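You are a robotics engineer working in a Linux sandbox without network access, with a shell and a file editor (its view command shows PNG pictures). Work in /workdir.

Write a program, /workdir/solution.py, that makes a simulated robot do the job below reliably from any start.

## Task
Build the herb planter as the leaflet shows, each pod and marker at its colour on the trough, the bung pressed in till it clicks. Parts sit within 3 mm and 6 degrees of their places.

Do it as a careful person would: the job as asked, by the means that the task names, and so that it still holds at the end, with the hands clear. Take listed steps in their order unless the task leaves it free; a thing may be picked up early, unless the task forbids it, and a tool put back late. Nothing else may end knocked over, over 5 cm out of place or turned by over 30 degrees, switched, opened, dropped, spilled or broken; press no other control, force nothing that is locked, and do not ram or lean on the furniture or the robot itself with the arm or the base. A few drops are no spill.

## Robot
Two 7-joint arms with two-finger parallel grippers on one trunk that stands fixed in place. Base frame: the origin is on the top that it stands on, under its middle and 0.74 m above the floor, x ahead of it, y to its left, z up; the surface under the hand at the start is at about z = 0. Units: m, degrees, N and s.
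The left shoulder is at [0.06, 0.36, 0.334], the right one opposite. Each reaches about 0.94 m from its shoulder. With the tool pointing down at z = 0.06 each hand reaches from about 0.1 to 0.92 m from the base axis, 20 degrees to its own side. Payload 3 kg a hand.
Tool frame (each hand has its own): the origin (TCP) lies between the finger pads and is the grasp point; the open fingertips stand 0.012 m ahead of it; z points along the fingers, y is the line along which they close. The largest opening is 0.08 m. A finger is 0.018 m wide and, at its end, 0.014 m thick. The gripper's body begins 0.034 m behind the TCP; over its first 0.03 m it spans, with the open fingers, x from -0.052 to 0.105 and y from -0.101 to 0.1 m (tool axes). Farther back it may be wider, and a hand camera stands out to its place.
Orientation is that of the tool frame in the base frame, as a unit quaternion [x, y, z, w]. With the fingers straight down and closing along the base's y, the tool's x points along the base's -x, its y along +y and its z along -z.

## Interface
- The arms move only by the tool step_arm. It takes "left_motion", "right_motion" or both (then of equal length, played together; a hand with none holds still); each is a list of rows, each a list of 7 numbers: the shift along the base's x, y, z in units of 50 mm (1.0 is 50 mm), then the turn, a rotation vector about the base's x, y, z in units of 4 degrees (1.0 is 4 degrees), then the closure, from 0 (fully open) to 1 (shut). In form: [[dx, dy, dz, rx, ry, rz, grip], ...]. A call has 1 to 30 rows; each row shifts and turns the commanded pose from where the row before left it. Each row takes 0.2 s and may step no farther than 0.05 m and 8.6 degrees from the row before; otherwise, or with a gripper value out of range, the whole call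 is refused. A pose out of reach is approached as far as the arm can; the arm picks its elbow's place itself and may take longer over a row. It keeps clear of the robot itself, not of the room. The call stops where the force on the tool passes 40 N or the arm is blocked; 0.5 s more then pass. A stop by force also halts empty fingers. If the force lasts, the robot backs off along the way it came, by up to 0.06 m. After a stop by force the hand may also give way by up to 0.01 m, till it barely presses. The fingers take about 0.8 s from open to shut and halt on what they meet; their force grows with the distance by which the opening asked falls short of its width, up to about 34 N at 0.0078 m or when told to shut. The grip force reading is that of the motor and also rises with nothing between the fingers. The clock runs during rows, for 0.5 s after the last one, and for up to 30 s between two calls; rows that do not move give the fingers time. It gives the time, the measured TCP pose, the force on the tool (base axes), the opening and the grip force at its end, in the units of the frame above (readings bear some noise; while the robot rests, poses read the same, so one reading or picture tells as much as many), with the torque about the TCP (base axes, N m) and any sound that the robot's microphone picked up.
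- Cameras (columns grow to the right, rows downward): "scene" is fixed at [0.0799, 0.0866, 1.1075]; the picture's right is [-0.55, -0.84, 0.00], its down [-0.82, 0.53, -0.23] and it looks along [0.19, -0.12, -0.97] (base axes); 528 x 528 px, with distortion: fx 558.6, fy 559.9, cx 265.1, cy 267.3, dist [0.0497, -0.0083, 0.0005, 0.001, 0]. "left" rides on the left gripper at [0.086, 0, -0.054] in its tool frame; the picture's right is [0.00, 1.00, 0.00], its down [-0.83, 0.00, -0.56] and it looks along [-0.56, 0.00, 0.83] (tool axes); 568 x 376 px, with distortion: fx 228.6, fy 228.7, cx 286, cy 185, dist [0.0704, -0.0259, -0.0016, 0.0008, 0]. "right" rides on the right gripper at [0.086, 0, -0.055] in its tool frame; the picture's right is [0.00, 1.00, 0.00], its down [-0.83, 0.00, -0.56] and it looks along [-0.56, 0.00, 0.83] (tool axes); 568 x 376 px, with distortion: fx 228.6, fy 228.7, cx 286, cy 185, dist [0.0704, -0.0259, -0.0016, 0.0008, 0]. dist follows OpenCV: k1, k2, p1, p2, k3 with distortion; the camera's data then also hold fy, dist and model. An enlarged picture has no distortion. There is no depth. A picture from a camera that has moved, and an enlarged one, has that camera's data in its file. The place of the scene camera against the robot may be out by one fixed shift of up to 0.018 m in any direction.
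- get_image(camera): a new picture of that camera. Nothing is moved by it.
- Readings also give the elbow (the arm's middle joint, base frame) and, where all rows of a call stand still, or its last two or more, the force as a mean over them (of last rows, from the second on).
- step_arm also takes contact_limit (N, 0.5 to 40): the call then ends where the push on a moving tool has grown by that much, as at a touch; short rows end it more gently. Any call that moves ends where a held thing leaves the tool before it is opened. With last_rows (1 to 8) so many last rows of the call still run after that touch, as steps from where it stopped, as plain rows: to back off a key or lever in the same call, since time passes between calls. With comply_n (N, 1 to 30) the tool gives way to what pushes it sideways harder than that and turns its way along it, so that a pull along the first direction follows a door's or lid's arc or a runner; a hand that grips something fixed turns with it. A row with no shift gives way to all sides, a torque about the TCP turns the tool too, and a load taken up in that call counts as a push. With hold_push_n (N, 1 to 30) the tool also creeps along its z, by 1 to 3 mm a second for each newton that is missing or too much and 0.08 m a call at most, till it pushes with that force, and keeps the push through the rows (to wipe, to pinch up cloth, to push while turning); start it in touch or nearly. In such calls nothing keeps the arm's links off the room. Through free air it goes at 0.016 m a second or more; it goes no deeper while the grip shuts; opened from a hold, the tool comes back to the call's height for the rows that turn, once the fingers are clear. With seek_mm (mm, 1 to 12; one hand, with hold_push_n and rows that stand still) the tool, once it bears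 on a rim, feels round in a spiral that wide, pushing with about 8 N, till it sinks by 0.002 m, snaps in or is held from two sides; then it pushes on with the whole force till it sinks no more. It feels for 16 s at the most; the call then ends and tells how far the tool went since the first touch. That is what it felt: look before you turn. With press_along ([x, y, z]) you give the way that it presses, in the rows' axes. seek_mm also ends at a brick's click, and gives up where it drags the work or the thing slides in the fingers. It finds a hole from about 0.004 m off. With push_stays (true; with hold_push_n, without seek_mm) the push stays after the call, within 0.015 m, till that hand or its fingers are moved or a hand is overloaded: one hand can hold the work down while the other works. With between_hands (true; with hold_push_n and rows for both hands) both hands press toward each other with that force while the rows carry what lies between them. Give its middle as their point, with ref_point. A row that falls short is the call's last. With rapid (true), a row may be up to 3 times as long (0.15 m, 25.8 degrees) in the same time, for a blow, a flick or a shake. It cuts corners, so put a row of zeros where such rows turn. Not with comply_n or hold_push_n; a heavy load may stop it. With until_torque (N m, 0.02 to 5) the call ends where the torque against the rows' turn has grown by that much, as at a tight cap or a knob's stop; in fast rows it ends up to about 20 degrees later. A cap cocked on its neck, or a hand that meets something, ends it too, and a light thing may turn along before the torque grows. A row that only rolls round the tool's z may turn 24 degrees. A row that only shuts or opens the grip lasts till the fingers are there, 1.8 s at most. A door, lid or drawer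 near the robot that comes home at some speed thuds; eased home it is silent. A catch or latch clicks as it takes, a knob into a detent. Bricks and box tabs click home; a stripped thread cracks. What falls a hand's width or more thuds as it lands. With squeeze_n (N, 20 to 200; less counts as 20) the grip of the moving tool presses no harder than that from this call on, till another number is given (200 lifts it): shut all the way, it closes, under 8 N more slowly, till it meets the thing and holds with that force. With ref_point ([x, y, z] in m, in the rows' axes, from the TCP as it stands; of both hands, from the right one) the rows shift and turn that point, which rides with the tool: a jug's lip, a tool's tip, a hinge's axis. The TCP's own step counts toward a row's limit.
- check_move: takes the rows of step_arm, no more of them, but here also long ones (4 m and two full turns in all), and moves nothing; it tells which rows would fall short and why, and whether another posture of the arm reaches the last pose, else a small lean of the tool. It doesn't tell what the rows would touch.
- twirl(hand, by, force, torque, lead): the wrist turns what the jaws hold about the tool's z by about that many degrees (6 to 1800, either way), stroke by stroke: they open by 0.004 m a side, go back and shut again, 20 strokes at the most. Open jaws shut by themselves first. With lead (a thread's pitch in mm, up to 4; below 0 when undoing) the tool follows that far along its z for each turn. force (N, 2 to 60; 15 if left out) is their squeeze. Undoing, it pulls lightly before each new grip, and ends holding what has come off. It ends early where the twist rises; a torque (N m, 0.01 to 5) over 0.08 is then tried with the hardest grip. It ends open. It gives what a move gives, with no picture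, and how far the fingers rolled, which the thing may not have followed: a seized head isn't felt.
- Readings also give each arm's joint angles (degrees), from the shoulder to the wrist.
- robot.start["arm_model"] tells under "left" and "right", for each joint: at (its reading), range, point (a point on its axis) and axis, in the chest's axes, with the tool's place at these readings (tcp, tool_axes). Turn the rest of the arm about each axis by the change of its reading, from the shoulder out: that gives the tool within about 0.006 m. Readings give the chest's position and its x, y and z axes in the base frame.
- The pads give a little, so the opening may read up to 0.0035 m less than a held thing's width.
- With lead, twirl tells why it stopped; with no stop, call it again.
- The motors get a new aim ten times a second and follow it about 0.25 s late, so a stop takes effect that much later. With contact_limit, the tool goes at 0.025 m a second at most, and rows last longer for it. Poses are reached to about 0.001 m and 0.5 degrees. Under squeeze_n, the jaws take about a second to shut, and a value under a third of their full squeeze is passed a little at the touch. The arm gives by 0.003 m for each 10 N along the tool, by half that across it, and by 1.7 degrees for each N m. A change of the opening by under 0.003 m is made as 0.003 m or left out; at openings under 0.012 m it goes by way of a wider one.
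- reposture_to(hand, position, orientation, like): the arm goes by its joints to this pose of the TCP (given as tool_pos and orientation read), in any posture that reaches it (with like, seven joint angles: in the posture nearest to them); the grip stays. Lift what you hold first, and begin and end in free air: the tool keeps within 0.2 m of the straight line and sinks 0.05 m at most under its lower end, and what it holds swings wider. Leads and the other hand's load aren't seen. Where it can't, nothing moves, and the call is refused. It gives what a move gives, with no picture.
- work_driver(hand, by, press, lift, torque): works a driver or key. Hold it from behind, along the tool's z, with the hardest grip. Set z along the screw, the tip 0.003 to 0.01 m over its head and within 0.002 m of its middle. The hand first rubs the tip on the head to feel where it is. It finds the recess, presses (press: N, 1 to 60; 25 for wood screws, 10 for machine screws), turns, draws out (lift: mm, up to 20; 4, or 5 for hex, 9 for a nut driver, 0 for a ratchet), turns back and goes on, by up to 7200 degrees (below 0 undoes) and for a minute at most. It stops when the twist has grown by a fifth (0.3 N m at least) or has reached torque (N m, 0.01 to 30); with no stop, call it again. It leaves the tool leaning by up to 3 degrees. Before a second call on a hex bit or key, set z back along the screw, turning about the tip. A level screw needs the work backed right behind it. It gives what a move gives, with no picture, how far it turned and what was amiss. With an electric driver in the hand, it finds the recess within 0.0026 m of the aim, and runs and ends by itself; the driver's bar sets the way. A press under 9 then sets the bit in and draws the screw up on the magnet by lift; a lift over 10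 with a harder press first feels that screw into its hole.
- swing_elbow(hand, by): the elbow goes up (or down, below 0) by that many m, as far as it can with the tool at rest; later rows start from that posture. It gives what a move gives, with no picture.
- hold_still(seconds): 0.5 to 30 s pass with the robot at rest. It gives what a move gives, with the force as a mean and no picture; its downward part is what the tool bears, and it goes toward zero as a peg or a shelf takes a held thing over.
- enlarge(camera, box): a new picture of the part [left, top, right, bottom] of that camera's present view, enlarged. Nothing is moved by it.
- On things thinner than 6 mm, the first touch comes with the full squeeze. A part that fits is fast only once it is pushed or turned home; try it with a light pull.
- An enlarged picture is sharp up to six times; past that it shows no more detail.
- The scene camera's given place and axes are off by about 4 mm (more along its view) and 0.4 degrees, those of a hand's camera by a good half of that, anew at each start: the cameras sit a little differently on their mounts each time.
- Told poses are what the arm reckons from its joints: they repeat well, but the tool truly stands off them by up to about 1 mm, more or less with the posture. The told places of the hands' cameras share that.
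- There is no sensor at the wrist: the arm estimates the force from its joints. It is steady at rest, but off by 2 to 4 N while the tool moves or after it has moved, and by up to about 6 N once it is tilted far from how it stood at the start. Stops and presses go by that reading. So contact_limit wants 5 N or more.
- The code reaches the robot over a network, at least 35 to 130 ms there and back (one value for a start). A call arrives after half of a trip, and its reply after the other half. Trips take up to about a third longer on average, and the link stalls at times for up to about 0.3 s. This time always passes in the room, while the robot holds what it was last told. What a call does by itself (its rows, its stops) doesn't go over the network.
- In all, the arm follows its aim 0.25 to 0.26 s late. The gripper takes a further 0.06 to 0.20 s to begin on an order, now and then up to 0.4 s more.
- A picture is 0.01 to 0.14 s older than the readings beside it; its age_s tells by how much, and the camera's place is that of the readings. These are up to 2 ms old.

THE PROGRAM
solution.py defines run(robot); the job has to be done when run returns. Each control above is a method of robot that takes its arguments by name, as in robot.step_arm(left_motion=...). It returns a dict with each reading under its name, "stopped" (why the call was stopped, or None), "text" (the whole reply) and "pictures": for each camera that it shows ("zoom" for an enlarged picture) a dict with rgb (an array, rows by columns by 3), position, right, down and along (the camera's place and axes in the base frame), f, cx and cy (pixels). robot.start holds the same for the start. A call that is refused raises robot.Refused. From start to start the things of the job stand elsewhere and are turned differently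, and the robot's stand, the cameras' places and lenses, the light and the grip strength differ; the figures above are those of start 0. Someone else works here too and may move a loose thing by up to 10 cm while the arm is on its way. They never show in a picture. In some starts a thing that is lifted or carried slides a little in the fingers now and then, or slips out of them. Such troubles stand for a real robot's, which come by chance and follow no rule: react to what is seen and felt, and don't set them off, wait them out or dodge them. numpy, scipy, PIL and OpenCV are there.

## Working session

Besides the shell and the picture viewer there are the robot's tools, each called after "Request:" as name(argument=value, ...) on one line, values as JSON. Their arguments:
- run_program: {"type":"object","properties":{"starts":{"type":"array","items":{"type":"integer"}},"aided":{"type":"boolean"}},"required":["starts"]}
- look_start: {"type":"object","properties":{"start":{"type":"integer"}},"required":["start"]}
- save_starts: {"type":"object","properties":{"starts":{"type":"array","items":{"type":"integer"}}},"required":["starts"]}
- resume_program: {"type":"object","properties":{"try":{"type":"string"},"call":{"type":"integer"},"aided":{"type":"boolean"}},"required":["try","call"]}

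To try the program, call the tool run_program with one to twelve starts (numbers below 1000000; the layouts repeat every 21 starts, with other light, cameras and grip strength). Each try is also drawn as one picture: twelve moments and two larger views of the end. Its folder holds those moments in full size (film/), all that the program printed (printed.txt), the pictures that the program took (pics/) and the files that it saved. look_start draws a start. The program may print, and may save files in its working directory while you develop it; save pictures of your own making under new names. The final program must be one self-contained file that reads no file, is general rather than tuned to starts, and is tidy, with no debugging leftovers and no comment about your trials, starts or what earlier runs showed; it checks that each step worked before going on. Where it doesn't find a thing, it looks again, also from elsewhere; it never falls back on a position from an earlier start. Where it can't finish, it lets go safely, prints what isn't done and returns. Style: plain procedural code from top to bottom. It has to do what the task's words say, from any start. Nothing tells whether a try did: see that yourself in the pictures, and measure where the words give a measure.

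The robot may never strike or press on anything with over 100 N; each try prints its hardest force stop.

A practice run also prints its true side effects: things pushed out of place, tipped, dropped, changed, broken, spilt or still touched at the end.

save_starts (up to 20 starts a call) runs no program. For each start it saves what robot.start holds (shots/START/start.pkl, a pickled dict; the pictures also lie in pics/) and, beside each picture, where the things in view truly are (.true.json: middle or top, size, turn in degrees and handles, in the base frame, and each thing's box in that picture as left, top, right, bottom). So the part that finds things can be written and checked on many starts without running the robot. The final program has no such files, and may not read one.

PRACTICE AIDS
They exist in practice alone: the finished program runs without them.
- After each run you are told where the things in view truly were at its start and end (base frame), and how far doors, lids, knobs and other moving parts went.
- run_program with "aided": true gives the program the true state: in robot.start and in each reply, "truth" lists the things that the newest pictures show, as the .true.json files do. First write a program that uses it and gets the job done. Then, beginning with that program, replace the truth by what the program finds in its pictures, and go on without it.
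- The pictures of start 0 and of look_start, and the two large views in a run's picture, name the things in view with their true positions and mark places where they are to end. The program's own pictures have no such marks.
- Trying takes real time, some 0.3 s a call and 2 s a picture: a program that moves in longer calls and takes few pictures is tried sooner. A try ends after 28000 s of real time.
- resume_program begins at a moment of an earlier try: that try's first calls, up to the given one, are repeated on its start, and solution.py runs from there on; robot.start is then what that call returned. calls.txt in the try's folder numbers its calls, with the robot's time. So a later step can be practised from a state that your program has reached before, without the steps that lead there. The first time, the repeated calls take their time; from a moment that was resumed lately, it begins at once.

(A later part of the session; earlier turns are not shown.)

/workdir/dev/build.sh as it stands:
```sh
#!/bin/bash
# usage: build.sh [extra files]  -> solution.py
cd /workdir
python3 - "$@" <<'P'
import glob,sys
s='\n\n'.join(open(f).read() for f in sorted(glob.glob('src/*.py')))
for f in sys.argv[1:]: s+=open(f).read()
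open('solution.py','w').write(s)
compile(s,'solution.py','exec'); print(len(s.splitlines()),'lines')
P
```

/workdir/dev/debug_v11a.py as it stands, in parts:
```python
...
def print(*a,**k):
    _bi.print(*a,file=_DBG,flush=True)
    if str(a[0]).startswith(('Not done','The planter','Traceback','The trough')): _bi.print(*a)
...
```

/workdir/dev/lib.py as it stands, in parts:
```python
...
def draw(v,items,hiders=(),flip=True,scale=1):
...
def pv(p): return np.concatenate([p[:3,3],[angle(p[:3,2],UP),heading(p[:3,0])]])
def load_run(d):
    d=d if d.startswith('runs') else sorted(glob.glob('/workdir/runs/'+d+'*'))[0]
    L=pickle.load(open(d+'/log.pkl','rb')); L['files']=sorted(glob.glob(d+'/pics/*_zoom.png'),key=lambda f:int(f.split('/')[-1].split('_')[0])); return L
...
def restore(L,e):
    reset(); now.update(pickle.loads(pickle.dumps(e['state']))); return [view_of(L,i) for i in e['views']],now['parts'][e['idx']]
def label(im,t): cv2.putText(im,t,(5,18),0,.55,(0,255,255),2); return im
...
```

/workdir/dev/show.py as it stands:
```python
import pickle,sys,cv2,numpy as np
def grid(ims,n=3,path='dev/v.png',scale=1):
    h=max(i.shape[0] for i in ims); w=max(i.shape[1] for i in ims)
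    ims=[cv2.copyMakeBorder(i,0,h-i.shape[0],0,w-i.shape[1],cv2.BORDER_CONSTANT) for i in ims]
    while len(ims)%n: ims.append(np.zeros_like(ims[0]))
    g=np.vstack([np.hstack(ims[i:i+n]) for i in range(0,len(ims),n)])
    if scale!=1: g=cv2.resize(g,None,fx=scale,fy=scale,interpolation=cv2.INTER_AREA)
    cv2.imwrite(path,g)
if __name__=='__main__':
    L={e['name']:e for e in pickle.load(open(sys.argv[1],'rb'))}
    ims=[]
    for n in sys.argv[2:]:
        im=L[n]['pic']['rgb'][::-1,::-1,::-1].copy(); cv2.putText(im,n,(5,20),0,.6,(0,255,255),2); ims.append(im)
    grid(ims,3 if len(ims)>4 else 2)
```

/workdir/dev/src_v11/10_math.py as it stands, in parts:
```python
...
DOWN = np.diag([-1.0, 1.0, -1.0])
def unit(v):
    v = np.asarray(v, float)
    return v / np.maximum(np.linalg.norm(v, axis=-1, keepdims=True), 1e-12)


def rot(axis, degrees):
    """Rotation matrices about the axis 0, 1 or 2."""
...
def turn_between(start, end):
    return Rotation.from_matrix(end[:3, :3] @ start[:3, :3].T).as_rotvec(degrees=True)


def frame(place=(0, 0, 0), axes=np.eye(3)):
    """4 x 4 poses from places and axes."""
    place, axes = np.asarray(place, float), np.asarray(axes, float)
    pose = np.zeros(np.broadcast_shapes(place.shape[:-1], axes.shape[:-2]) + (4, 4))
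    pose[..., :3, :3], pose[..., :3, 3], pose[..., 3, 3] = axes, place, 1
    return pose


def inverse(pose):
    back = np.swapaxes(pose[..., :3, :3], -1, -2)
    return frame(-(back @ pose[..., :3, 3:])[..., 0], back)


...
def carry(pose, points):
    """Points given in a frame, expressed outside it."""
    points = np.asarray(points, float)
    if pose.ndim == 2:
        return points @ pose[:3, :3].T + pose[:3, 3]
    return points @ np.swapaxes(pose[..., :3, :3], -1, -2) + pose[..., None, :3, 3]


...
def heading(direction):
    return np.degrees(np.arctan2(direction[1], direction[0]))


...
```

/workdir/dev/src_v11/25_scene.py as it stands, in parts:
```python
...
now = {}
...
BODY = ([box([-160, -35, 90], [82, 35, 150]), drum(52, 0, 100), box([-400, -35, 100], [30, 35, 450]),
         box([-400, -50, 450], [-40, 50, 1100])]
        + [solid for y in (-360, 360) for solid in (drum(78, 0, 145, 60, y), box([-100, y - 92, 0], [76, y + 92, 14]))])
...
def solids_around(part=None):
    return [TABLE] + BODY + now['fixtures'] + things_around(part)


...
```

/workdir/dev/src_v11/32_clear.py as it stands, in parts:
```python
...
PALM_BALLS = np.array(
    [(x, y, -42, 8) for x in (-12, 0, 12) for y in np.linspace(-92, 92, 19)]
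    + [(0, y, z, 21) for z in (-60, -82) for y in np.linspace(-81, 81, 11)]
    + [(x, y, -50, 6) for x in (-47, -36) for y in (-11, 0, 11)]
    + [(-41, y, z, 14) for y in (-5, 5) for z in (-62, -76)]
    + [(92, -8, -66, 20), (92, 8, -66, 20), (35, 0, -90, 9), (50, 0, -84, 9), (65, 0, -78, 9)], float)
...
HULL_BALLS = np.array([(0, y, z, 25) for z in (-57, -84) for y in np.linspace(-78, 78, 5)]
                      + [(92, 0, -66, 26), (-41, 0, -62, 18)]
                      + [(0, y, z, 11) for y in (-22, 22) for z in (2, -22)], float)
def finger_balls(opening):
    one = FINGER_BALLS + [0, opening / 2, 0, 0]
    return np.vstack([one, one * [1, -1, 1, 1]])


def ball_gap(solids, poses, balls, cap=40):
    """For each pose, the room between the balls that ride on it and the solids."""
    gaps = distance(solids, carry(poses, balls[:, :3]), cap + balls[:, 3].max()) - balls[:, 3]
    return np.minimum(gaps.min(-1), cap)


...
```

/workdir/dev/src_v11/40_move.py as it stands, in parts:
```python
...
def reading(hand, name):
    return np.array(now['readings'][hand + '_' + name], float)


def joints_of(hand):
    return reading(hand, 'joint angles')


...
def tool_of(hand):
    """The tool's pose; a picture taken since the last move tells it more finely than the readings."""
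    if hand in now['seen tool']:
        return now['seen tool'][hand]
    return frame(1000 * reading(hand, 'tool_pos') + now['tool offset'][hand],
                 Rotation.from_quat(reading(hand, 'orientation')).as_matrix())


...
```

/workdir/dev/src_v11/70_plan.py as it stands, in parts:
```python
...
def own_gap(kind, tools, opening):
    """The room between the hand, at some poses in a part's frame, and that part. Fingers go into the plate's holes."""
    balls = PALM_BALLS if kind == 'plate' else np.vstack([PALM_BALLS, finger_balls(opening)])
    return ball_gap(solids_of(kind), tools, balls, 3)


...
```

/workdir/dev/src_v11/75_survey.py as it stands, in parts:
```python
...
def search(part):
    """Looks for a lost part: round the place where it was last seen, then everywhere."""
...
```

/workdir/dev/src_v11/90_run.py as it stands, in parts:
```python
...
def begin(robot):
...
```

View /workdir/dev/v.png

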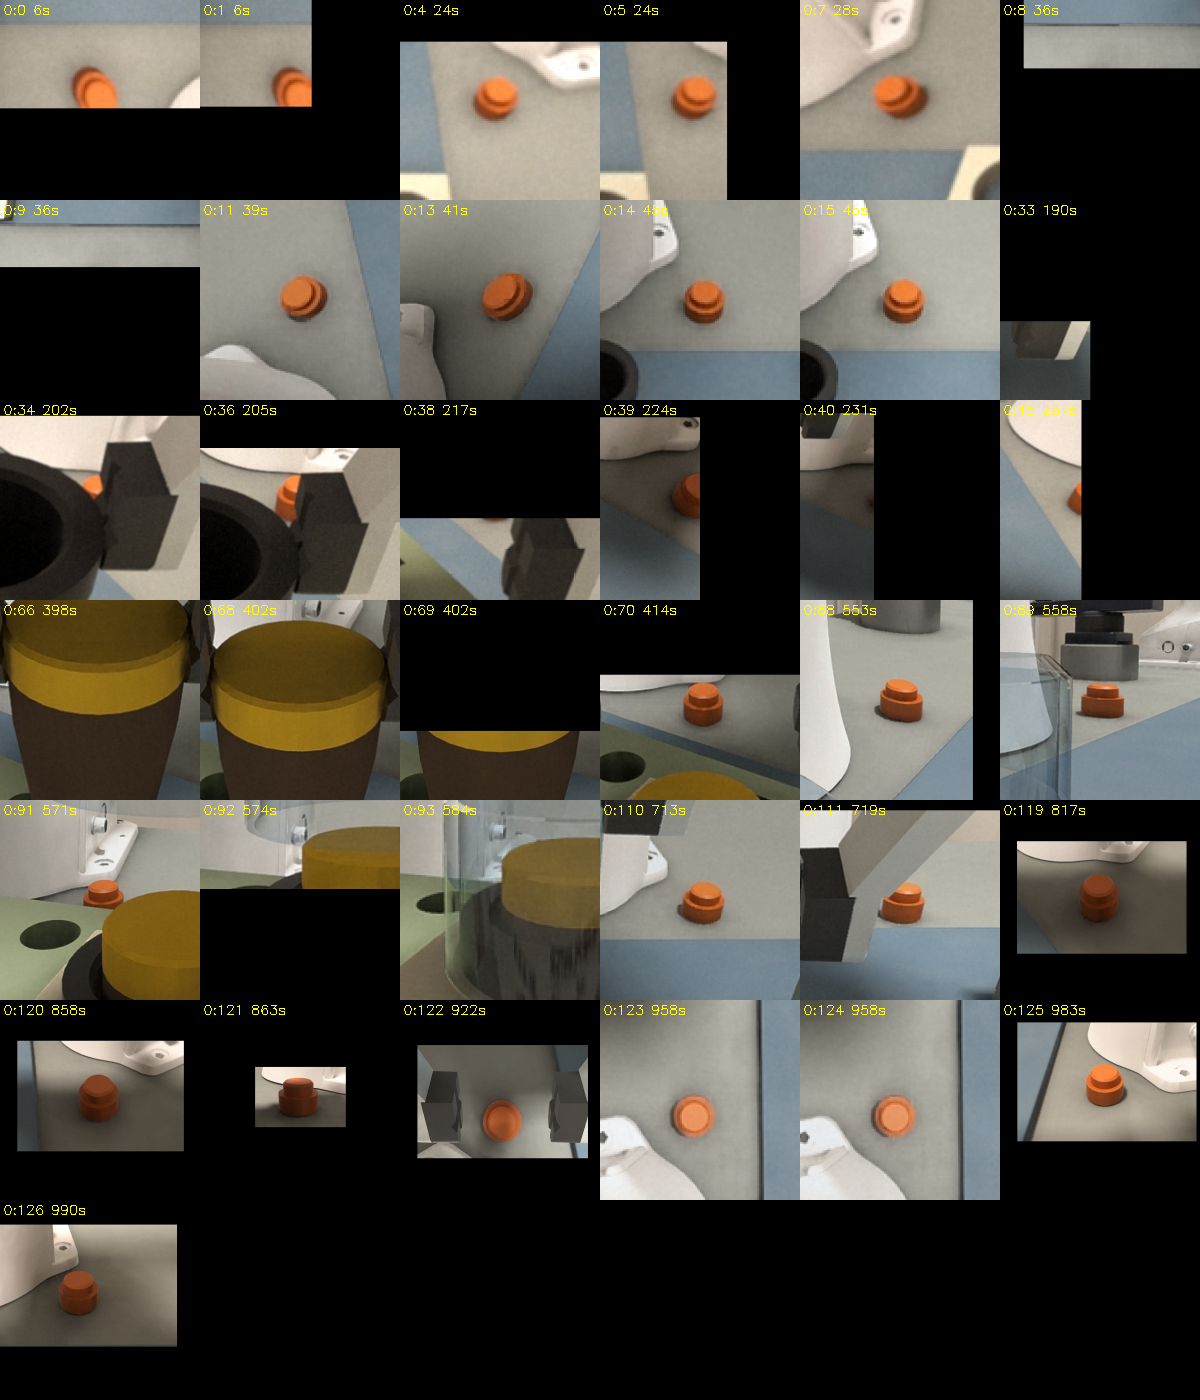

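```bash
cd /workdir; cat src/32_clear.py | sed -n 1,75p; for d in 032_start25 035_start67 072_start319 034_start46 035_start88 057_start151 060_start172; do echo "-- $d"; grep -A12 -m1 "== bung" runs/$d/debug.txt | grep -E "stopped|Setback|held|== " | cut -c1-200 | head -5; done
```

```text
# ---------------------------------------------------------------- keeping clear

MARGIN = 14

# Balls (x, y, z, radius) that fill the right arm's links, in the frames of link_frames. The left arm mirrors it.
LINK_BALLS = [
    [(0, 0, -170, 83), (0, 0, -130, 62), (0, -35, -65, 62), (0, -65, 0, 64), (0, 0, 0, 64), (0, 65, 0, 64)],
    [(0, 35, 65, 62), (0, 0, 125, 62), (0, 0, 185, 62), (20, 0, 240, 62), (55, 35, 285, 58), (82, 55, 316, 60)],
    [(0, -55, 0, 60), (-40, -35, 40, 58), (-82, 0, 100, 60), (-82, 0, 160, 60)],
    [(0, 45, -180, 48), (0, 80, -130, 35), (0, 88, -80, 38), (0, 82, 0, 52), (0, 30, 0, 54)],
    [(0, 0, 0, 52), (-10, -22, 0, 44), (-44, 0, 0, 48), (-88, 0, -35, 48), (-88, 0, 10, 48), (-88, 0, 55, 46)],
    [(0, 0, -135, 46), (0, -70, -125, 28), (0, 60, -112, 14), (0, 88, -105, 16)],
]
BALL_LINK = np.concatenate([[link] * len(balls) for link, balls in enumerate(LINK_BALLS)])
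BALL_RADII = np.concatenate(LINK_BALLS)[:, 3]
PALM_BALLS = np.array(
    [(x, y, -42, 8) for x in (-12, 0, 12) for y in np.linspace(-92, 92, 19)]
    + [(0, y, z, 21) for z in (-60, -82) for y in np.linspace(-81, 81, 11)]
    + [(x, y, -50, 6) for x in (-47, -36) for y in (-11, 0, 11)]
    + [(-41, y, z, 14) for y in (-5, 5) for z in (-62, -76)]
    + [(92, -8, -66, 20), (92, 8, -66, 20), (35, 0, -90, 9), (50, 0, -84, 9), (65, 0, -78, 9)], float)
FINGER_BALLS = np.array(
    [(x, y, 9, 3) for x in (-4, 0, 4) for y in (3, 7, 11.5)]
    + [(x, y, z, 3) for x in (-6.5, 0, 6.5) for y in (3, 11.5) for z in (6, 0, -5)]
    + [(x, y, z, 4) for x in (-7, 0, 7) for y, z in ((15, -12), (21, -20), (22, -28))]
    + [(x, y, z, 4) for x in (-7, 7) for y, z in ((12, -13), (17, -24))], float)
HULL_BALLS = np.array([(0, y, z, 25) for z in (-57, -84) for y in np.linspace(-78, 78, 5)]
                      + [(92, 0, -66, 26), (-41, 0, -62, 18)]
                      + [(0, y, z, 11) for y in (-22, 22) for z in (2, -22)], float)


def finger_balls(opening):
    one = FINGER_BALLS + [0, opening / 2, 0, 0]
    return np.vstack([one, one * [1, -1, 1, 1]])


def ball_gap(solids, poses, balls, cap=40):
    """For each pose, the room between the balls that ride on it and the solids."""
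    gaps = distance(solids, carry(poses, balls[:, :3]), cap + balls[:, 3].max()) - balls[:, 3]
    return np.minimum(gaps.min(-1), cap)


def arm_balls(hand, joints):
    frames, mirror = link_frames(hand, joints), [1, SIGNS[hand][0], 1]
    centres = [carry(at, np.array(balls, float)[:, :3] * mirror) for at, balls in zip(frames, LINK_BALLS)]
    return np.concatenate(centres, -2), frames[-1]


def pair_gap(centres, radii, others, other_radii):
    apart = np.linalg.norm(centres[..., :, None, :] - others[..., None, :, :], axis=-1)
    return (apart - radii[:, None] - other_radii).min((-1, -2))


def self_gap(hand, joints, other_joints, load=None):
    """For each posture, the room between the arm and the rest of the robot, less what the robot insists on."""
    centres, tools = arm_balls(hand, joints)
    others, other_tool = arm_balls(OTHER[hand], other_joints)
    others = np.vstack([others, carry(other_tool, HULL_BALLS[:, :3])])
    other_radii = np.concatenate([BALL_RADII, HULL_BALLS[:, 3] + 25])
    hull = HULL_BALLS if load is None else np.vstack([HULL_BALLS, load[::max(1, len(load) // 24)]])
    ends = np.concatenate([centres[:, BALL_LINK > 2], carry(tools, hull[:, :3])], 1)
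    end_radii = np.concatenate([BALL_RADII[BALL_LINK > 2], hull[:, 3]])
    middle = (BALL_LINK == 1) | (BALL_LINK == 2)
    trunk = np.arange(len(BALL_LINK)) < 8
    return np.min([(distance(BODY, ends, 140) - end_radii).min(-1) - 4, pair_gap(ends, end_radii, others, other_radii),
                   pair_gap(centres[:, middle], BALL_RADII[middle], others, other_radii) - 15,
                   pair_gap(ends, end_radii, centres[:, trunk], BALL_RADII[trunk])], 0) - 12


def link_gap(hand, joints, solids):
    """For each posture, the room between the arm's moving links and some solids."""
    moving = BALL_LINK > 0
    return (distance(solids, arm_balls(hand, joints)[0][:, moving], 110) - BALL_RADII[moving]).min(-1)


-- 032_start25
[ 767 129] == bung: left cost 70 lean 27 yaw 74 at [ 117. -250.   20.  180. -147.] STAGE (67s)
[ 806 130]      stopped: None {'left hand out of reach, approached as far as the arm can': "row 8 (row 8: the arm would meet the robot's body; short by 0.005 m and 0.0 degrees)"}
Setback: the left hand was held up on its way down.
[ 808 130] == bung: right cost 75 lean 60 yaw -108 at [ 117. -250.   20.  180.  177.] STAGE (36s)
[ 867 132]    held 19.3 [ 0.46 -0.02  0.36  0.02 -0.09 -0.17]
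-- 035_start67
[ 724 120] == bung: left cost 71 lean 30 yaw 73 at [ 117. -250.   22.  180.  148.] STAGE (38s)
[ 765 121]      stopped: None {'left hand out of reach, approached as far as the arm can': "row 12 (row 12: the arm would meet the robot's body; short by 0.004 m and 0.0 degrees)"}
Setback: the left hand was held up on its way down.
[ 767 121] == bung: left cost 71 lean 30 yaw 36 at [ 119. -252.   21.  180.  171.] STAGE (32s)
[ 805 122]      stopped: None {'left hand out of reach, approached as far as the arm can': "row 10 (row 10: the arm would meet the robot's body; short by 0.004 m and 0.0 degrees)"}
-- 072_start319
[ 797 124] == bung: left cost 94 lean 30 yaw 47 at [ 118. -251.   21.  180.   77.] STAGE (30s)
[ 839 125]      stopped: None {'left hand out of reach, approached as far as the arm can': "row 11 (row 11: the arm would meet the robot's body; short by 0.004 m and 0.0 degrees)"}
Setback: the left hand was held up on its way down.
[ 840 125] == bung: left cost 105 lean 30 yaw 70 at [ 117. -251.   22.  180.  145.] STAGE (32s)
[ 891 127]    held 19.4 [-0.37  0.02  0.6  -0.2  -0.05 -0.01]
-- 034_start46
[ 751 127] == bung: left cost 71 lean 30 yaw 82 at [ 117. -250.   21.  180.   22.] STAGE (28s)
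[ 802 129]    held 19.3 [-0.08  0.02  0.32 -0.06  0.03 -0.1 ]
[ 821 131] == bung: right cost 27 lean 45 yaw 150 at [ 339. -354.   25.   90.   60.]  (1s)
[ 849 133]    held 26.5 [-0.    0.03 -0.17  0.11  0.1  -0.08]
-- 035_start88
[ 730 118] == bung: right cost 71 lean 60 yaw -112 at [ 118. -249.   23.  180.   38.] STAGE (40s)
[ 785 120]      stopped: stopped in row 11 (right hand): touch 
[ 794 120]    held 19.2 [-0.33  0.03  2.87 -0.02  0.31  0.37]
[ 819 123] == bung: right cost 29 lean 38 yaw -90 at [ 348. -370.   26.   90. -180.]  (3s)
-- 057_start151
[ 735 120] == bung: left cost 72 lean 30 yaw 57 at [ 117. -252.   20.  180.   27.] STAGE (34s)
[ 795 122]    held 19.1 [-0.27 -0.01  1.14 -0.    0.2   0.12]
[ 804 123]      stopped: stopped in row 17 (left hand): the arm was blocked {'the left forearm leant on something, up to 20 N': ''}
Setback: the left hand was held up on its way down.
[ 823 127]      stopped: stopped in row 8 (left hand): touch 
-- 060_start172
[1157 172] == bung: left cost 96 lean 30 yaw 55 at [ 117. -251.   20.  180.   10.] STAGE (27s)
[1207 174]    held 19.4 [-0.35 -0.02  0.65  0.18 -0.01  0.03]
[1228 176] == bung: right cost 41 lean 54 yaw 42 at [ 253. -411.   23.   90.  -30.]  (47s)
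[1285 178]    held 26.6 [ 1.08  0.04 -0.39  0.12  0.11 -0.1 ]
```

```bash
cd /workdir; cat > dev/t193.py <<'E'
exec(open('/workdir/dev/lib.py').read())
import re
L=load_run('075_start193')
for n,t,_ in L['events']:
    if 121<=n<=122:
        g=lambda k: re.search(k+r': *([^\n]*)',t).group(1)
        if float(g(r'\bt').split()[0])<880: print(n,g(r'\bt'),g('left_tool_pos'),g('left_orientation'),g('left_opening'),g('left_contact_force'))
for e in L['fits']:
    if e['kind']=='bung': print(e['tag'],e['views'],pv(e['result'][1]))
E
python3 dev/t193.py; cat dev/reg_mat.py
```

```text
121 863.0 [0.1203, -0.2414, 0.0481] [0.78, 0.569, -0.21, 0.153] 0.031 [-0.3, -0.6, 0.0]
122 866.2 [0.1201, -0.2416, 0.0243] [0.78, 0.569, -0.21, 0.153] 0.031 [-0.3, 0.7, -0.6]
122 869.6 [0.1201, -0.2416, 0.0243] [0.78, 0.569, -0.21, 0.153] 0.0 [-0.4, 0.6, -0.8]
122 871.5 [0.1201, -0.2416, 0.0243] [0.78, 0.569, -0.21, 0.153] 0.0 [-0.4, 0.6, -0.9]
122 873.5 [0.1201, -0.2416, 0.0242] [0.78, 0.569, -0.21, 0.153] 0.031 [-0.5, 0.5, -0.8]
122 875.9 [0.1207, -0.2413, 0.1136] [0.78, 0.569, -0.21, 0.153] 0.031 [-0.6, 0.2, -0.9]
refit [119] [ 117.54 -252.2    20.97  179.97  151.69]
refit [120] [ 117.86 -252.24   21.02  179.96  177.16]
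refit [120, 121] [ 118.03 -252.11   21.25  179.97  173.69]
refit [122] [ 113.45 -263.9    20.97  179.96 -167.89]
exec(open('/workdir/dev/lib.py').read())
import re,os
best={}
for d in sorted(glob.glob('runs/04[0-2]_*')+glob.glob('runs/03[3-9]_*')+glob.glob('runs/057_*')+glob.glob('runs/060_*')):
    if os.path.exists(d+'/log.pkl'): best[int(d.split('start')[1])%21]=d
for lay in map(int,sys.argv[1:]):
    d=best[lay]; L=load_run(d); out=[]; costs=[]; txt=open(d+'/debug.txt').read()
    old=[int(x) for x in re.findall(r'== .*? cost (\d+)',txt)]
    n=int(re.search(r'(\d+)\] survey',txt).group(1))
    reset(); now.update(pickle.loads(pickle.dumps(L['world']))); now['fixtures'][0]=placed(now['mat'],GROUND)[0]
    was=[(p['kind'],p['pose']) for p in now['parts']]
    for p in now['parts']: p['pose']=None; p.setdefault('bound for',None)
    locate_lost([view_of(L,i) for i in range(n)],(0,MAT_TOP))
    for p in now['parts']:
        if p['pose'] is None: out.append('LOST '+p['kind']); continue
        e=min([np.linalg.norm(carry(q,middle_of(k))-carry(p['pose'],middle_of(k))) for k,q in was if k==p['kind'] and q is not None]+[999])
        if e>2: out.append('%s moved %.1f'%(p['kind'],e))
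    for step,s,H in L['saves']:
        now.clear(); now.update(pickle.loads(s)); now['fixtures'][0]=placed(now['mat'],GROUND)[0]
        parts=[p for p in now['parts'] if p['kind']==step['kind'] and p['seat'] is None and p['pose'] is not None]
        if not parts or any(p['seat'] and p['seat']['kind']==step['kind'] and p['seat']['place']==step['place'] for p in now['parts']): continue
        r=plan_step(step,parts)
        if r: costs.append(r['cost'])
        if r is None or r['cost']>36 or not r['goal']['step']: out.append('%s %s'%(step['kind'],'NONE' if r is None else '%s %.0f%s'%(r['hand'][0],r['cost'],'' if r['goal']['step'] else ' STAGE '+r['part']['kind'])))
    bar=now['parts'][-1]; bar['pose']=seat_pose({'kind':'bar','place':(0,8)}); bar['seat']=None; r=plan_to_spot(bar)
    print(lay,d[5:],'mean %.1f (was %.1f, max %d)'%(np.mean(costs),np.mean(old),max(old)),out,'bar off',r and (round(r['cost']),len(r['goal']['poses'])),flush=True)
```

```bash
cd /workdir; cat /tmp/leaf0.txt /tmp/leaf1.txt | sort -n -k1,1 -k2,2 | awk '{a[$1]=a[$1]" "$3"/"$4} END{for(k=0;k<21;k++) print k,a[k]}' | cut -c1-150; cat > dev/t193b.py <<'E'
exec(open('/workdir/dev/lib.py').read())
L=load_run('075_start193')
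S=[(st,s) for st,s,H in L['saves'] if st['kind']=='bung']
now.clear(); now.update(pickle.loads(S[0][1])); part=[p for p in now['parts'] if p['kind']=='bung'][0]
for name,xy in (('start',(118,-251.5)),('pushed',(113.5,-265))):
  part['pose']=frame([*xy,20.8],rot(1,180))
  print(name)
  rng=np.random.default_rng(0); N=300000
  for point,width in (((0,0,4),21.2),((0,0,14),27.5)):
    T=rng.uniform([0,-12,-61,-6,4],[360,12,61,6,12],(N,5)); spin,roll,tilt,side,ahead=T.T[...,None]
    axes=(rot(2,spin)@rot(0,roll)@rot(1,tilt)@DOWN)[:,0]
    tools=frame(carry(part['pose'],point)-side*axes[:,:,0]-ahead*axes[:,:,2],axes)
    solids=solids_around(part)
    hull=ball_gap(BODY,tools,HULL_BALLS); k=hull>16; T,tools,hull=T[k],tools[k],hull[k]
    palm=ball_gap(solids,tools,PALM_BALLS,10); k=palm>2.4; T,tools,hull,palm=T[k],tools[k],hull[k],palm[k]
    if not len(T): print(point,'none'); continue
    fing=ball_gap(solids,tools,finger_balls(width+10),4); own=own_gap('bung',inverse(part['pose'])@tools,width+7); k=(fing>.5)&(own>.7); T,tools,hull,palm=T[k],tools[k],hull[k],palm[k]
    cover=np.minimum(np.minimum(9-abs(T[:,3]),12-T[:,4]),(17.5-abs(T[:,3])-T[:,4])/1.41)
    for fam in (-1,1):
      for hm in (16,22,26,30):
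        k=np.flatnonzero((np.sign(T[:,2])==fam)&(hull>hm))
        if len(k):
            b=k[cover[k].argmax()]; print(point,fam,'hull>',hm,len(k),'cover %.1f'%cover[b],T[b].round(1),'palm %.1f'%palm[b],'yaw %.0f'%heading(tools[b][:3,0]))
for q,p in (((.78,.569,-.21,.153),(120.1,-241.6,24.3)),):
    t=frame(p,Rotation.from_quat(q).as_matrix()); print('used',ball_gap(BODY,t,HULL_BALLS),ball_gap(solids,t,PALM_BALLS))
E
export OMP_NUM_THREADS=1 OPENBLAS_NUM_THREADS=1; python3 dev/t193b.py
```

```text
0  190/-1.5
1  175/-1.5
2 
3  190/-1.5
4  184/-4.5 184/-4.5
5  199/-3.0
6 
7  187/-1.5
8  190/-3.0
9  181/-1.5 178/-1.5
10 
11  190/-0.0
12 
13  187/1.5
14  181/-1.5
15  205/4.5
16  187/3.0
17  190/1.5 190/1.5 190/1.5
18  187/0.0
19 
20  172/1.5
start
(0, 0, 4) -1 hull> 16 2479 cover 5.1 [235.4  -0.  -25.   -1.    6.9] palm 10.0 yaw 55
(0, 0, 4) -1 hull> 22 963 cover 4.9 [221.    0.2 -29.6   4.    6.6] palm 6.4 yaw 41
(0, 0, 4) -1 hull> 26 393 cover 4.0 [245.6   1.5 -29.2  -1.1   8. ] palm 5.9 yaw 65
(0, 0, 4) -1 hull> 30 82 cover 3.5 [237.7   0.2 -29.8  -4.5   8.1] palm 3.1 yaw 58
(0, 0, 4) 1 hull> 16 1049 cover 5.5 [70.  -0.4 53.3 -3.5  6. ] palm 4.1 yaw -110
(0, 0, 4) 1 hull> 22 269 cover 4.2 [73.6  0.6 58.8 -3.3  7.8] palm 3.2 yaw -105
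(0, 0, 4) 1 hull> 26 66 cover 3.2 [72.1  6.1 58.1 -3.8  8.8] palm 3.9 yaw -98
(0, 0, 14) -1 hull> 16 633 cover 4.9 [225.7   2.1 -25.6   3.9   6.7] palm 4.0 yaw 45
(0, 0, 14) -1 hull> 22 118 cover 3.6 [222.3   0.4 -25.8  -0.9   8.4] palm 3.2 yaw 42
(0, 0, 14) -1 hull> 26 11 cover 1.2 [212.4   7.4 -25.7   1.9  10.8] palm 5.5 yaw 29
(0, 0, 14) 1 hull> 16 75 cover 4.9 [80.6  0.5 51.1 -3.7  6.8] palm 2.7 yaw -99
(0, 0, 14) 1 hull> 22 3 cover 1.4 [74.2  6.8 52.7 -5.9  9.6] palm 2.9 yaw -97
pushed
(0, 0, 4) -1 hull> 16 105 cover 3.5 [237.7   0.2 -29.8  -4.5   8.1] palm 3.1 yaw 58
(0, 0, 4) 1 hull> 16 11 cover 1.5 [67.9  4.2 56.3 -4.3 10.5] palm 4.4 yaw -106
used 29.37240982055664 5.190528869628906cat: /tmp/leaf1.txt: No such file or directory
```

```bash
cd /workdir; cat dev/stub2.py | head -30; awk '$2>850 && $2<865' runs/075_start193/calls.txt; awk '$2>915 && $2<925' runs/075_start193/calls.txt; cat src/30_kin.py; sed -n 75,100p src/32_clear.py
```

```text
def run(robot):
    s = robot.start
    print('STATE', s['t'], s['stopped'], s.get('heard'), s.get('stops so far'), s['left_contact_force'], s['right_contact_force'], s['left_tool_pos'], s['right_tool_pos'])
    print({k: v for k, v in s.items() if 'stop' in k or 'touch' in k})
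385 853.7 s step_arm
386 854.7 s reposture_to
387 857.3 s reposture_to
388 858.1 s step_arm
389 858.2 s enlarge
390 863.0 s step_arm
391 863.1 s enlarge
401 918.1 s reposture_to
402 921.2 s reposture_to
403 922.0 s step_arm
404 922.1 s enlarge
# ---------------------------------------------------------------- the arms' kinematics

HANDS = ('left', 'right')
OTHER = {'left': 'right', 'right': 'left'}
SHOULDER = {'left': np.array([60.0, 360.0, 334.0]), 'right': np.array([60.0, -360.0, 334.0])}
SIGNS = {'left': np.array([-1, 1, -1, 1, -1, 1, -1]), 'right': np.ones(7)}
JOINT_LOW = np.array([-164.0, -99, -164, 6, -164, -33, -209])
JOINT_HIGH = np.array([164.0, 99, 164, 174, 164, 179, 119])
REST = np.array([30.0, -25, -80, 110, 0, 105, -30])
FOLDED = np.array([0.0, -30, 0, 115, 0, 95, -30])
UPPER_ARM = np.array([82.5, 0, 316])
FOREARM = np.array([-82.5, 0, 384])
WRIST_TO_TCP = np.array([-88, 0, 207.1])


def link_frames(hand, joints):
    """Poses of the shoulder, upper arm, elbow, forearm, wrist and tool."""
    q = np.moveaxis(np.asarray(joints, float) * SIGNS[hand], -1, 0)
    shoulder = frame(SHOULDER[hand], rot(2, q[0]))
    upper = shoulder @ frame(axes=rot(1, q[1]) @ rot(2, q[2]))
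    elbow = upper @ frame(UPPER_ARM, rot(1, q[3]))
    fore = elbow @ frame(FOREARM, rot(2, q[4]))
    wrist = fore @ frame(axes=rot(1, q[5]))
    return [shoulder, upper, elbow, fore, wrist, wrist @ frame(WRIST_TO_TCP, rot(2, q[6]))]


def tool_at(hand, joints):
    return link_frames(hand, joints)[-1]


def joint_room(joints):
    return np.minimum(joints - JOINT_LOW, JOINT_HIGH - joints).min(-1)


def postures(hand, pose, last=np.arange(-201.0, 112, 4)):
    """All postures within the joints' ranges that give a tool pose, for these angles of the last joint."""
    q7 = np.asarray(last, float) * SIGNS[hand][6]
    axes = pose[:3, :3] @ rot(2, -q7)
    back = SHOULDER[hand] - (pose[:3, 3] - axes @ WRIST_TO_TCP)
    a, b = np.linalg.norm(UPPER_ARM), np.linalg.norm(FOREARM)
    bend = ((back ** 2).sum(1) - a * a - b * b) / (2 * a * b)
    q4 = np.degrees(np.arccos(np.clip(bend, -1, 1))) + angle(UPPER_ARM, FOREARM)
    in_elbow = -rot(1, -q4) @ UPPER_ARM - FOREARM
    in_wrist = np.einsum('nji,nj->ni', axes, back)
    sine = -in_wrist[:, 1] / in_elbow[:, 0]
    valid = (np.abs(bend) < 1) & (np.abs(sine) < 1)
    found = []
    first = np.degrees(np.arcsin(np.clip(sine, -1, 1)))
    for q5 in (first, wrapped(180 - first)):
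        q6 = np.degrees(np.arctan2(np.cos(np.radians(q5)) * in_elbow[:, 0], in_elbow[:, 2])
                        - np.arctan2(in_wrist[:, 0], in_wrist[:, 2]))
        m = axes @ rot(1, -q6) @ rot(2, -q5) @ rot(1, -q4)
        for side in (1, -1):
            q1 = np.degrees(np.arctan2(side * m[:, 1, 2], side * m[:, 0, 2]))
            q2 = side * np.degrees(np.arccos(np.clip(m[:, 2, 2], -1, 1)))
            q3 = np.degrees(np.arctan2(side * m[:, 2, 1], -side * m[:, 2, 0]))
            found.append(np.stack([q1, q2, q3, q4, q5, wrapped(q6), q7], 1)[valid] * SIGNS[hand])
    found = np.concatenate(found)
    return found[joint_room(found) > 0]


def follow(hand, joints, poses):
    """The postures that small joint steps lead to along some tool poses, or None where they can't."""
    q, track = np.array(joints, float), []
    for pose in poses:
        for _ in range(12):
            tools = tool_at(hand, q + np.vstack([np.zeros(7), np.eye(7) * 0.01]))
            miss = np.concatenate([pose[:3, 3] - tools[0, :3, 3], 4 * turn_between(tools[0], pose)])
            if np.linalg.norm(miss) < 0.3:
                break
            spin = tools[1:, :3, :3] @ tools[0, :3, :3].T
            rates = 100 * np.hstack([tools[1:, :3, 3] - tools[0, :3, 3], 4 * np.degrees(spin[:, [2, 0, 1], [1, 2, 0]])])
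            free = np.clip(np.minimum(q - JOINT_LOW, JOINT_HIGH - q) / 10, 0.05, 1)[:, None] * rates
            step = free @ np.linalg.solve(rates.T @ free + 0.01 * np.eye(6), miss)
            q = q + step * min(1, 12 / np.abs(step).max())
        else:
            return None
        if joint_room(q) < 1.5:
            return None
        track.append(q)
    return np.array(track)

def arm_gap(hand, joints, solids, other_joints, load=None):
    """For each posture, the room between the arm's links and some solids or the rest of the robot."""
    return np.minimum(link_gap(hand, joints, solids), self_gap(hand, joints, other_joints, load))


def posture_cost(hand, joints):
    """Low for a natural posture: elbow up, wrist not flipped, joints away from their ends."""
    elbow = link_frames(hand, joints)[2][..., 2, 3]
    room = np.minimum(joints - JOINT_LOW, JOINT_HIGH - joints)
    return ((np.maximum(0, 20 - room) ** 2).sum(-1) / 40 + np.maximum(0, 640 - elbow) / 30
            + np.abs(joints[..., [0, 2, 4]]).sum(-1) / 60 + np.maximum(0, 22 - joints[..., 3] + 30) / 3)


def joint_line(start, end):
    count = int(np.abs(end - start).sum() / 2.5) + 2
    return start + np.linspace(0, 1, count)[:, None] * (end - start)


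def least_room(hand, joints, solids, balls):
    """The least room that an arm, with the balls on its tool, has among some solids in any of these postures."""
    return min(ball_gap(solids, tool_at(hand, joints), balls).min(), link_gap(hand, joints, solids).min())


def with_margins(hand, ends, scene):
    """A scene with the room that a route has to keep: less than usual only from what is near at one of its ends."""
```

```bash
cd /workdir; cat > dev/probe.py <<'E'


import pickle, re
def run(robot):
    begin(robot)
    hand = 'left' if reading('left', 'tool_pos')[1] < -0.15 else 'right'
    start, out = tool_of(hand), []
    print(hand, start[:3, 3], joints_of('left'), joints_of('right'))
    sets = {'left': [(y, l) for y in (30, 45, 60, 75, 90) for l in (-20, -25, -30)],
            'right': [(y, l) for y in (-120, -110, -100, -90) for l in (50, 55, 60)]}[hand]
    for yaw, lean in sets:
        line = []
        for z in (15, 25, 50, 80):
            axes = rot(2, yaw + 180) @ rot(1, lean) @ DOWN
            way = unit(np.array([-58.0, -108.5, 0]))
            far, near = (frame(np.array([118, -251.5, z]) + d * way, axes) for d in (-45, 25))
            rows = [np.concatenate([(b - a)[:3, 3] / 50, turn_between(a, b) / 4, [0.6]]).tolist() for a, b in ((start, far), (far, near))]
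            text = robot.check_move(**{hand + '_motion': rows})['text']
            if not out and not line: print(text)
            found = re.findall(r'row (\d)[^\n]*?short by ([\d.]+) m', text)
            out.append((yaw, lean, z, text))
            line.append(' '.join('%s:%.0f' % (r, 25 - 1000 * float(m)) for r, m in found) or 'ok')
        print(yaw, lean, line)
    pickle.dump((hand, joints_of('left'), joints_of('right'), out), open('probe.pkl', 'wb'))
E
dev/build.sh dev/probe.py
```

```text
2469 lines
```

Request:
resume_program(try="075_start193", call=388)

```text
start 193: the program ran to its end; ended at 865 s after 60 calls; force stops 0; side effects: none; picture: runs/076_start193/film.png
truly, at the start (base frame, m): herb planter trough middle [0.308, -0.08, 0.041], turned -90.0 degrees; pot plate middle [0.194, -0.08, 0.018], turned -90.0 degrees; pot basket middle [0.22, -0.325, 0.038], turned -173.0 degrees; seedling dome middle [0.161, -0.44, 0.037], turned 2.0 degrees; basil pod middle [0.29, 0.145, 0.042], turned -90.0 degrees; basil marker middle [0.255, 0.21, 0.034], turned -90.0 degrees; pot basket middle [0.307, -0.315, 0.038], turned -90.0 degrees; seedling dome middle [0.269, -0.481, 0.034], turned -12.0 degrees; thyme pod middle [0.441, 0.188, 0.042], turned 0.0 degrees; thyme marker middle [0.31, 0.21, 0.034], turned -90.0 degrees; pot basket middle [0.383, -0.302, 0.038], turned -65.0 degrees; seedling dome middle [0.446, -0.415, 0.037], turned 79.0 degrees; chives pod middle [0.197, 0.086, 0.042], turned 35.0 degrees; chives marker middle [0.2, 0.21, 0.034], turned -90.0 degrees; gauge tube middle [0.215, 0.275, 0.052], turned -90.0 degrees; level float middle [0.28, 0.275, 0.06], turned -90.0 degrees
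truly, at the end (base frame, m): herb planter trough middle [0.307, -0.08, 0.041], turned -90.0 degrees; pot plate middle [0.315, -0.081, 0.074], turned -90.0 degrees; pot basket middle [0.315, -0.147, 0.063], turned -120.0 degrees; seedling dome middle [0.315, -0.146, 0.108], turned 61.0 degrees; basil pod middle [0.315, -0.014, 0.071], turned -121.0 degrees; basil marker middle [0.269, -0.014, 0.079], turned -91.0 degrees; pot basket middle [0.315, -0.08, 0.063], turned -52.0 degrees; seedling dome middle [0.315, -0.08, 0.108], turned 106.0 degrees; thyme pod middle [0.315, -0.08, 0.071], turned -45.0 degrees; thyme marker middle [0.268, -0.08, 0.079], turned -90.0 degrees; pot basket middle [0.315, -0.014, 0.063], turned 0.0 degrees; seedling dome middle [0.316, -0.014, 0.108], turned 101.0 degrees; chives pod middle [0.315, -0.146, 0.071], turned 66.0 degrees; chives marker middle [0.268, -0.146, 0.079], turned -90.0 degrees; gauge tube middle [0.349, -0.359, 0.052], turned -39.0 degrees; level float middle [0.28, 0.275, 0.06], turned -90.0 degrees
left [ 120.2 -243.1  124.1] [ 32.2  37.8  42.9 125.6 -62.7   4.6  17.5] [ 29.5 -24.1 -79.9 110.    0.6 105.  -30.8]
left hand would fall short: row 2 (row 2: the arm would meet the robot's body; short by 0.044 m and 0.0 degrees; no clear posture reaches the last pose from here)
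30 -20 ['2:-19', '2:-19', '2:-19', '2:-19']
30 -25 ['2:-14', '2:-14', '2:-14', '2:-14']
30 -30 ['2:-10', '2:-10', '2:-10', '2:-10']
45 -20 ['2:-19', '2:-19', '2:-19', '2:-19']
45 -25 ['2:-13', '2:-13', '2:-13', '2:-13']
45 -30 ['2:-7', '2:-7', '2:-7', '2:-7']
60 -20 ['2:-16', '2:-16', '2:-16', '2:-16']
60 -25 ['2:-10', '2:-10', '2:-10', '2:-10']
60 -30 ['2:-4', '2:-4', '2:-4', '2:-4']
75 -20 ['2:-17', '2:-17', '2:-17', '2:-17']
75 -25 ['2:-12', '2:-12', '2:-11', '2:-11']
75 -30 ['2:-7', '2:-7', '2:-7', '2:-7']
90 -20 ['2:-19', '2:-19', '2:-19', '2:-19']
90 -25 ['2:-15', '2:-15', '2:-14', '2:-14']
90 -30 ['2:-9', '2:-9', '2:-9', '2:-9']
```

```bash
cd /workdir; grep "== " runs/075_start193/debug.txt | sed -n 10,17p | cut -c1-120; grep -A42 -m1 "== bung" runs/075_start197/debug.txt | cut -c1-150; python3 - <<'E'
exec(open('/workdir/dev/lib.py').read())
L=load_run('075_start197'); ims=[]
for e in L['fits']:
    if e['kind']=='bung' and e['tag'] in('hand','refit') and e['views'][0]<138:
        V,p=restore(L,e); i=-1 if e['tag']=='refit' else 0
        ims.append(label(cv2.resize(draw(V[i],[('bung',e['result'][1] if e['tag']=='refit' else p['pose'])]),(312,207),interpolation=cv2.INTER_AREA),'%s %d'%(e['tag'],V[i]['id'])))
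grid(ims,4)
E
```

```text
[ 527  88] == dome: right cost 28 lean 52 yaw -44 at [ 162. -439.    9.    0.  136.]  (19s)
[ 584  94] == green marker: right cost 16 lean 8 yaw -180 at [255. 209.  11.   0. -90.]  (1s)
[ 626 101] == purple marker: right cost 19 lean 0 yaw -180 at [310. 209.  11.   0. -90.]  (1s)
[ 663 108] == tube: right cost 26 lean 15 yaw -52 at [215. 275.  10.   0. -37.] STAGE (25s)
[ 727 112] == yellow marker: left cost 23 lean 8 yaw -180 at [200. 209.  11.   0. -90.]  (1s)
[ 779 119] == bung: left cost 95 lean 30 yaw 47 at [ 118. -251.   21.  180.  152.] STAGE (32s)
[ 822 120] == bung: left cost 106 lean 30 yaw 72 at [ 118. -252.   21.  180.  177.] STAGE (30s)
[ 875 122] == bung: right cost 87 lean 60 yaw -108 at [ 118. -252.   21.  180. -168.] STAGE (32s)
[ 660 117] == bung: left cost 37 lean 0 yaw 7 at [ 193. -213.   14.   90.  -83.] STAGE (22s)
[ 695 118]    refit 0.54 (was 0.47) [ 0.47  1.15 -0.09] tilt 89.3 free 0.54/89.3
[ 700 119]    refit 0.50 (was 0.47) [ 0.02  0.09 -0.03] tilt 89.2 free 0.50/89.6
[ 710 119]    held 26.6 [-0.44  0.03 -0.    0.13  0.05 -0.06]
[ 716 120]    in hand 0.50 bottom [ 0.46 -0.1   0.98] top [ 0.46 -0.06  0.89] turn [ 0.01 -0.24 -0.1 ] 
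[ 722 121]    in hand 0.46 bottom [ 0.07  0.   -0.05] top [ 0.07  0.01 -0.05] turn [-0.   -0.   -0.02] 
[ 725 121]    sink left -1.4 F [ 1.6 -2.   3.1] off [-0.18  0.26] at [275.59 -26.06  17.65] open 26.6
[ 730 121] == bung: right cost 20 lean 24 yaw -30 at [ 341. -316.   19.   61.   60.]  (1s)
[ 742 122]    refit 0.45 (was 0.47) [ 0.59 -2.43  0.02] tilt 61.0 free 0.45/61.3
[ 747 123]    refit 0.51 (was 0.47) [-0.   -0.18  0.01] tilt 61.2 free 0.51/60.4
[ 757 123]    held 26.9 [ 0.26  0.05 -0.09  0.12  0.23 -0.11]
[ 764 125]    in hand 0.44 bottom [0.93 0.21 2.03] top [0.91 0.23 2.01] turn [0.03 0.07 0.04] 
[ 764 125]    trough 0.76 [ 0.2  -0.68 -0.41  0.05]
[ 767 127]    in hand 0.42 bottom [ 0.01 -0.03 -0.  ] top [ 0.01 -0.01 -0.  ] turn [ 0.04 -0.01  0.03] 
[ 767 127]    trough 0.71 [-0.04 -0.18  0.11 -0.07]
[ 770 127]      stopped: stopped in row 8 (right hand): touch 
[ 770 127]    sink left 9.5 F [-0.7  0.2 -0.6] off [0.53 0.15] at [-121.15  -29.44   73.53] open 26.6
[ 772 127]    push moved [0. 0. 0.] F [-1.7 -3.   7.7]
[ 773 127]      stopped: stopped in row 5 (right hand): touch 
[ 773 127]    sink left 7.9 F [-1.6 -0.3 -1.8] off [ 0.2 -0.2] at [-120.87  -29.18   71.96] open 26.6
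[ 780 127]      stopped: stopped in row 3 (right hand): it sank and bears again, or is held from two sides {'the right tool went since the first touch
[ 780 127]    push moved [-0.2 -1.5 -0.6] F [-2.3 -1.2 -0.3]
[ 781 127]      stopped: stopped in row 5 (right hand): touch 
[ 781 127]    sink left 7.3 F [-2.2 -0.2 -0.8] off [0.  0.1] at [-119.78  -29.55   71.3 ] open 26.6
Setback: the bung stuck 7 mm short of its seat.
[ 785 129]    in hand 0.43 bottom [-0.02  0.01  0.1 ] top [-0.08  0.02  0.05] turn [0.   0.21 0.  ] 
[ 785 129]    trough 0.17 [0. 0. 0. 0.]
[ 785 130]    trough 0.12 [0. 0. 0. 0.]
[ 785 130] regain
[ 792 132]   trough now [352.39 -31.12   0.34   0.04 -87.96]
Setback: the trough was not where it had been.
[ 808 134]    in hand 0.44 bottom [-0.11 -0.01  0.18] top [-0.14 -0.02  0.15] turn [-0.01  0.11 -0.01] 
[ 808 134]    trough 0.75 [-0.16 -1.06 -0.69  0.08]
[ 811 136]    in hand 0.42 bottom [ 0.02 -0.02 -0.09] top [ 0.04 -0.04 -0.08] turn [-0.03 -0.06 -0.03] 
[ 811 136]    trough 0.77 [0.12 0.27 0.1  0.05]
[ 814 136]      stopped: stopped in row 9 (right hand): touch 
[ 814 136]    sink left 9.7 F [-0.3 -1.2  1.2] off [0.42 0.46] at [-121.5   -29.57   73.74] open 26.6
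[ 816 136]    push moved [ 0.   0.  -0.1] F [-1.4 -5.2 11.9]
[ 818 136]      stopped: stopped in row 5 (right hand): touch 
[ 818 136]    sink left 8.7 F [-1.4 -2.2 -1.2] off [-0.4 -0.5] at [-121.04  -29.92   72.75] open 26.6
[ 827 136]      stopped: stopped in row 3 (right hand): it sank and bears again, or is held from two sides {'the right tool went since the first touch
[ 827 136]    push moved [-1.  -1.6 -2.2] F [-1.5 -1.5  1.6]
[ 828 136]      stopped: stopped in row 5 (right hand): touch 
```

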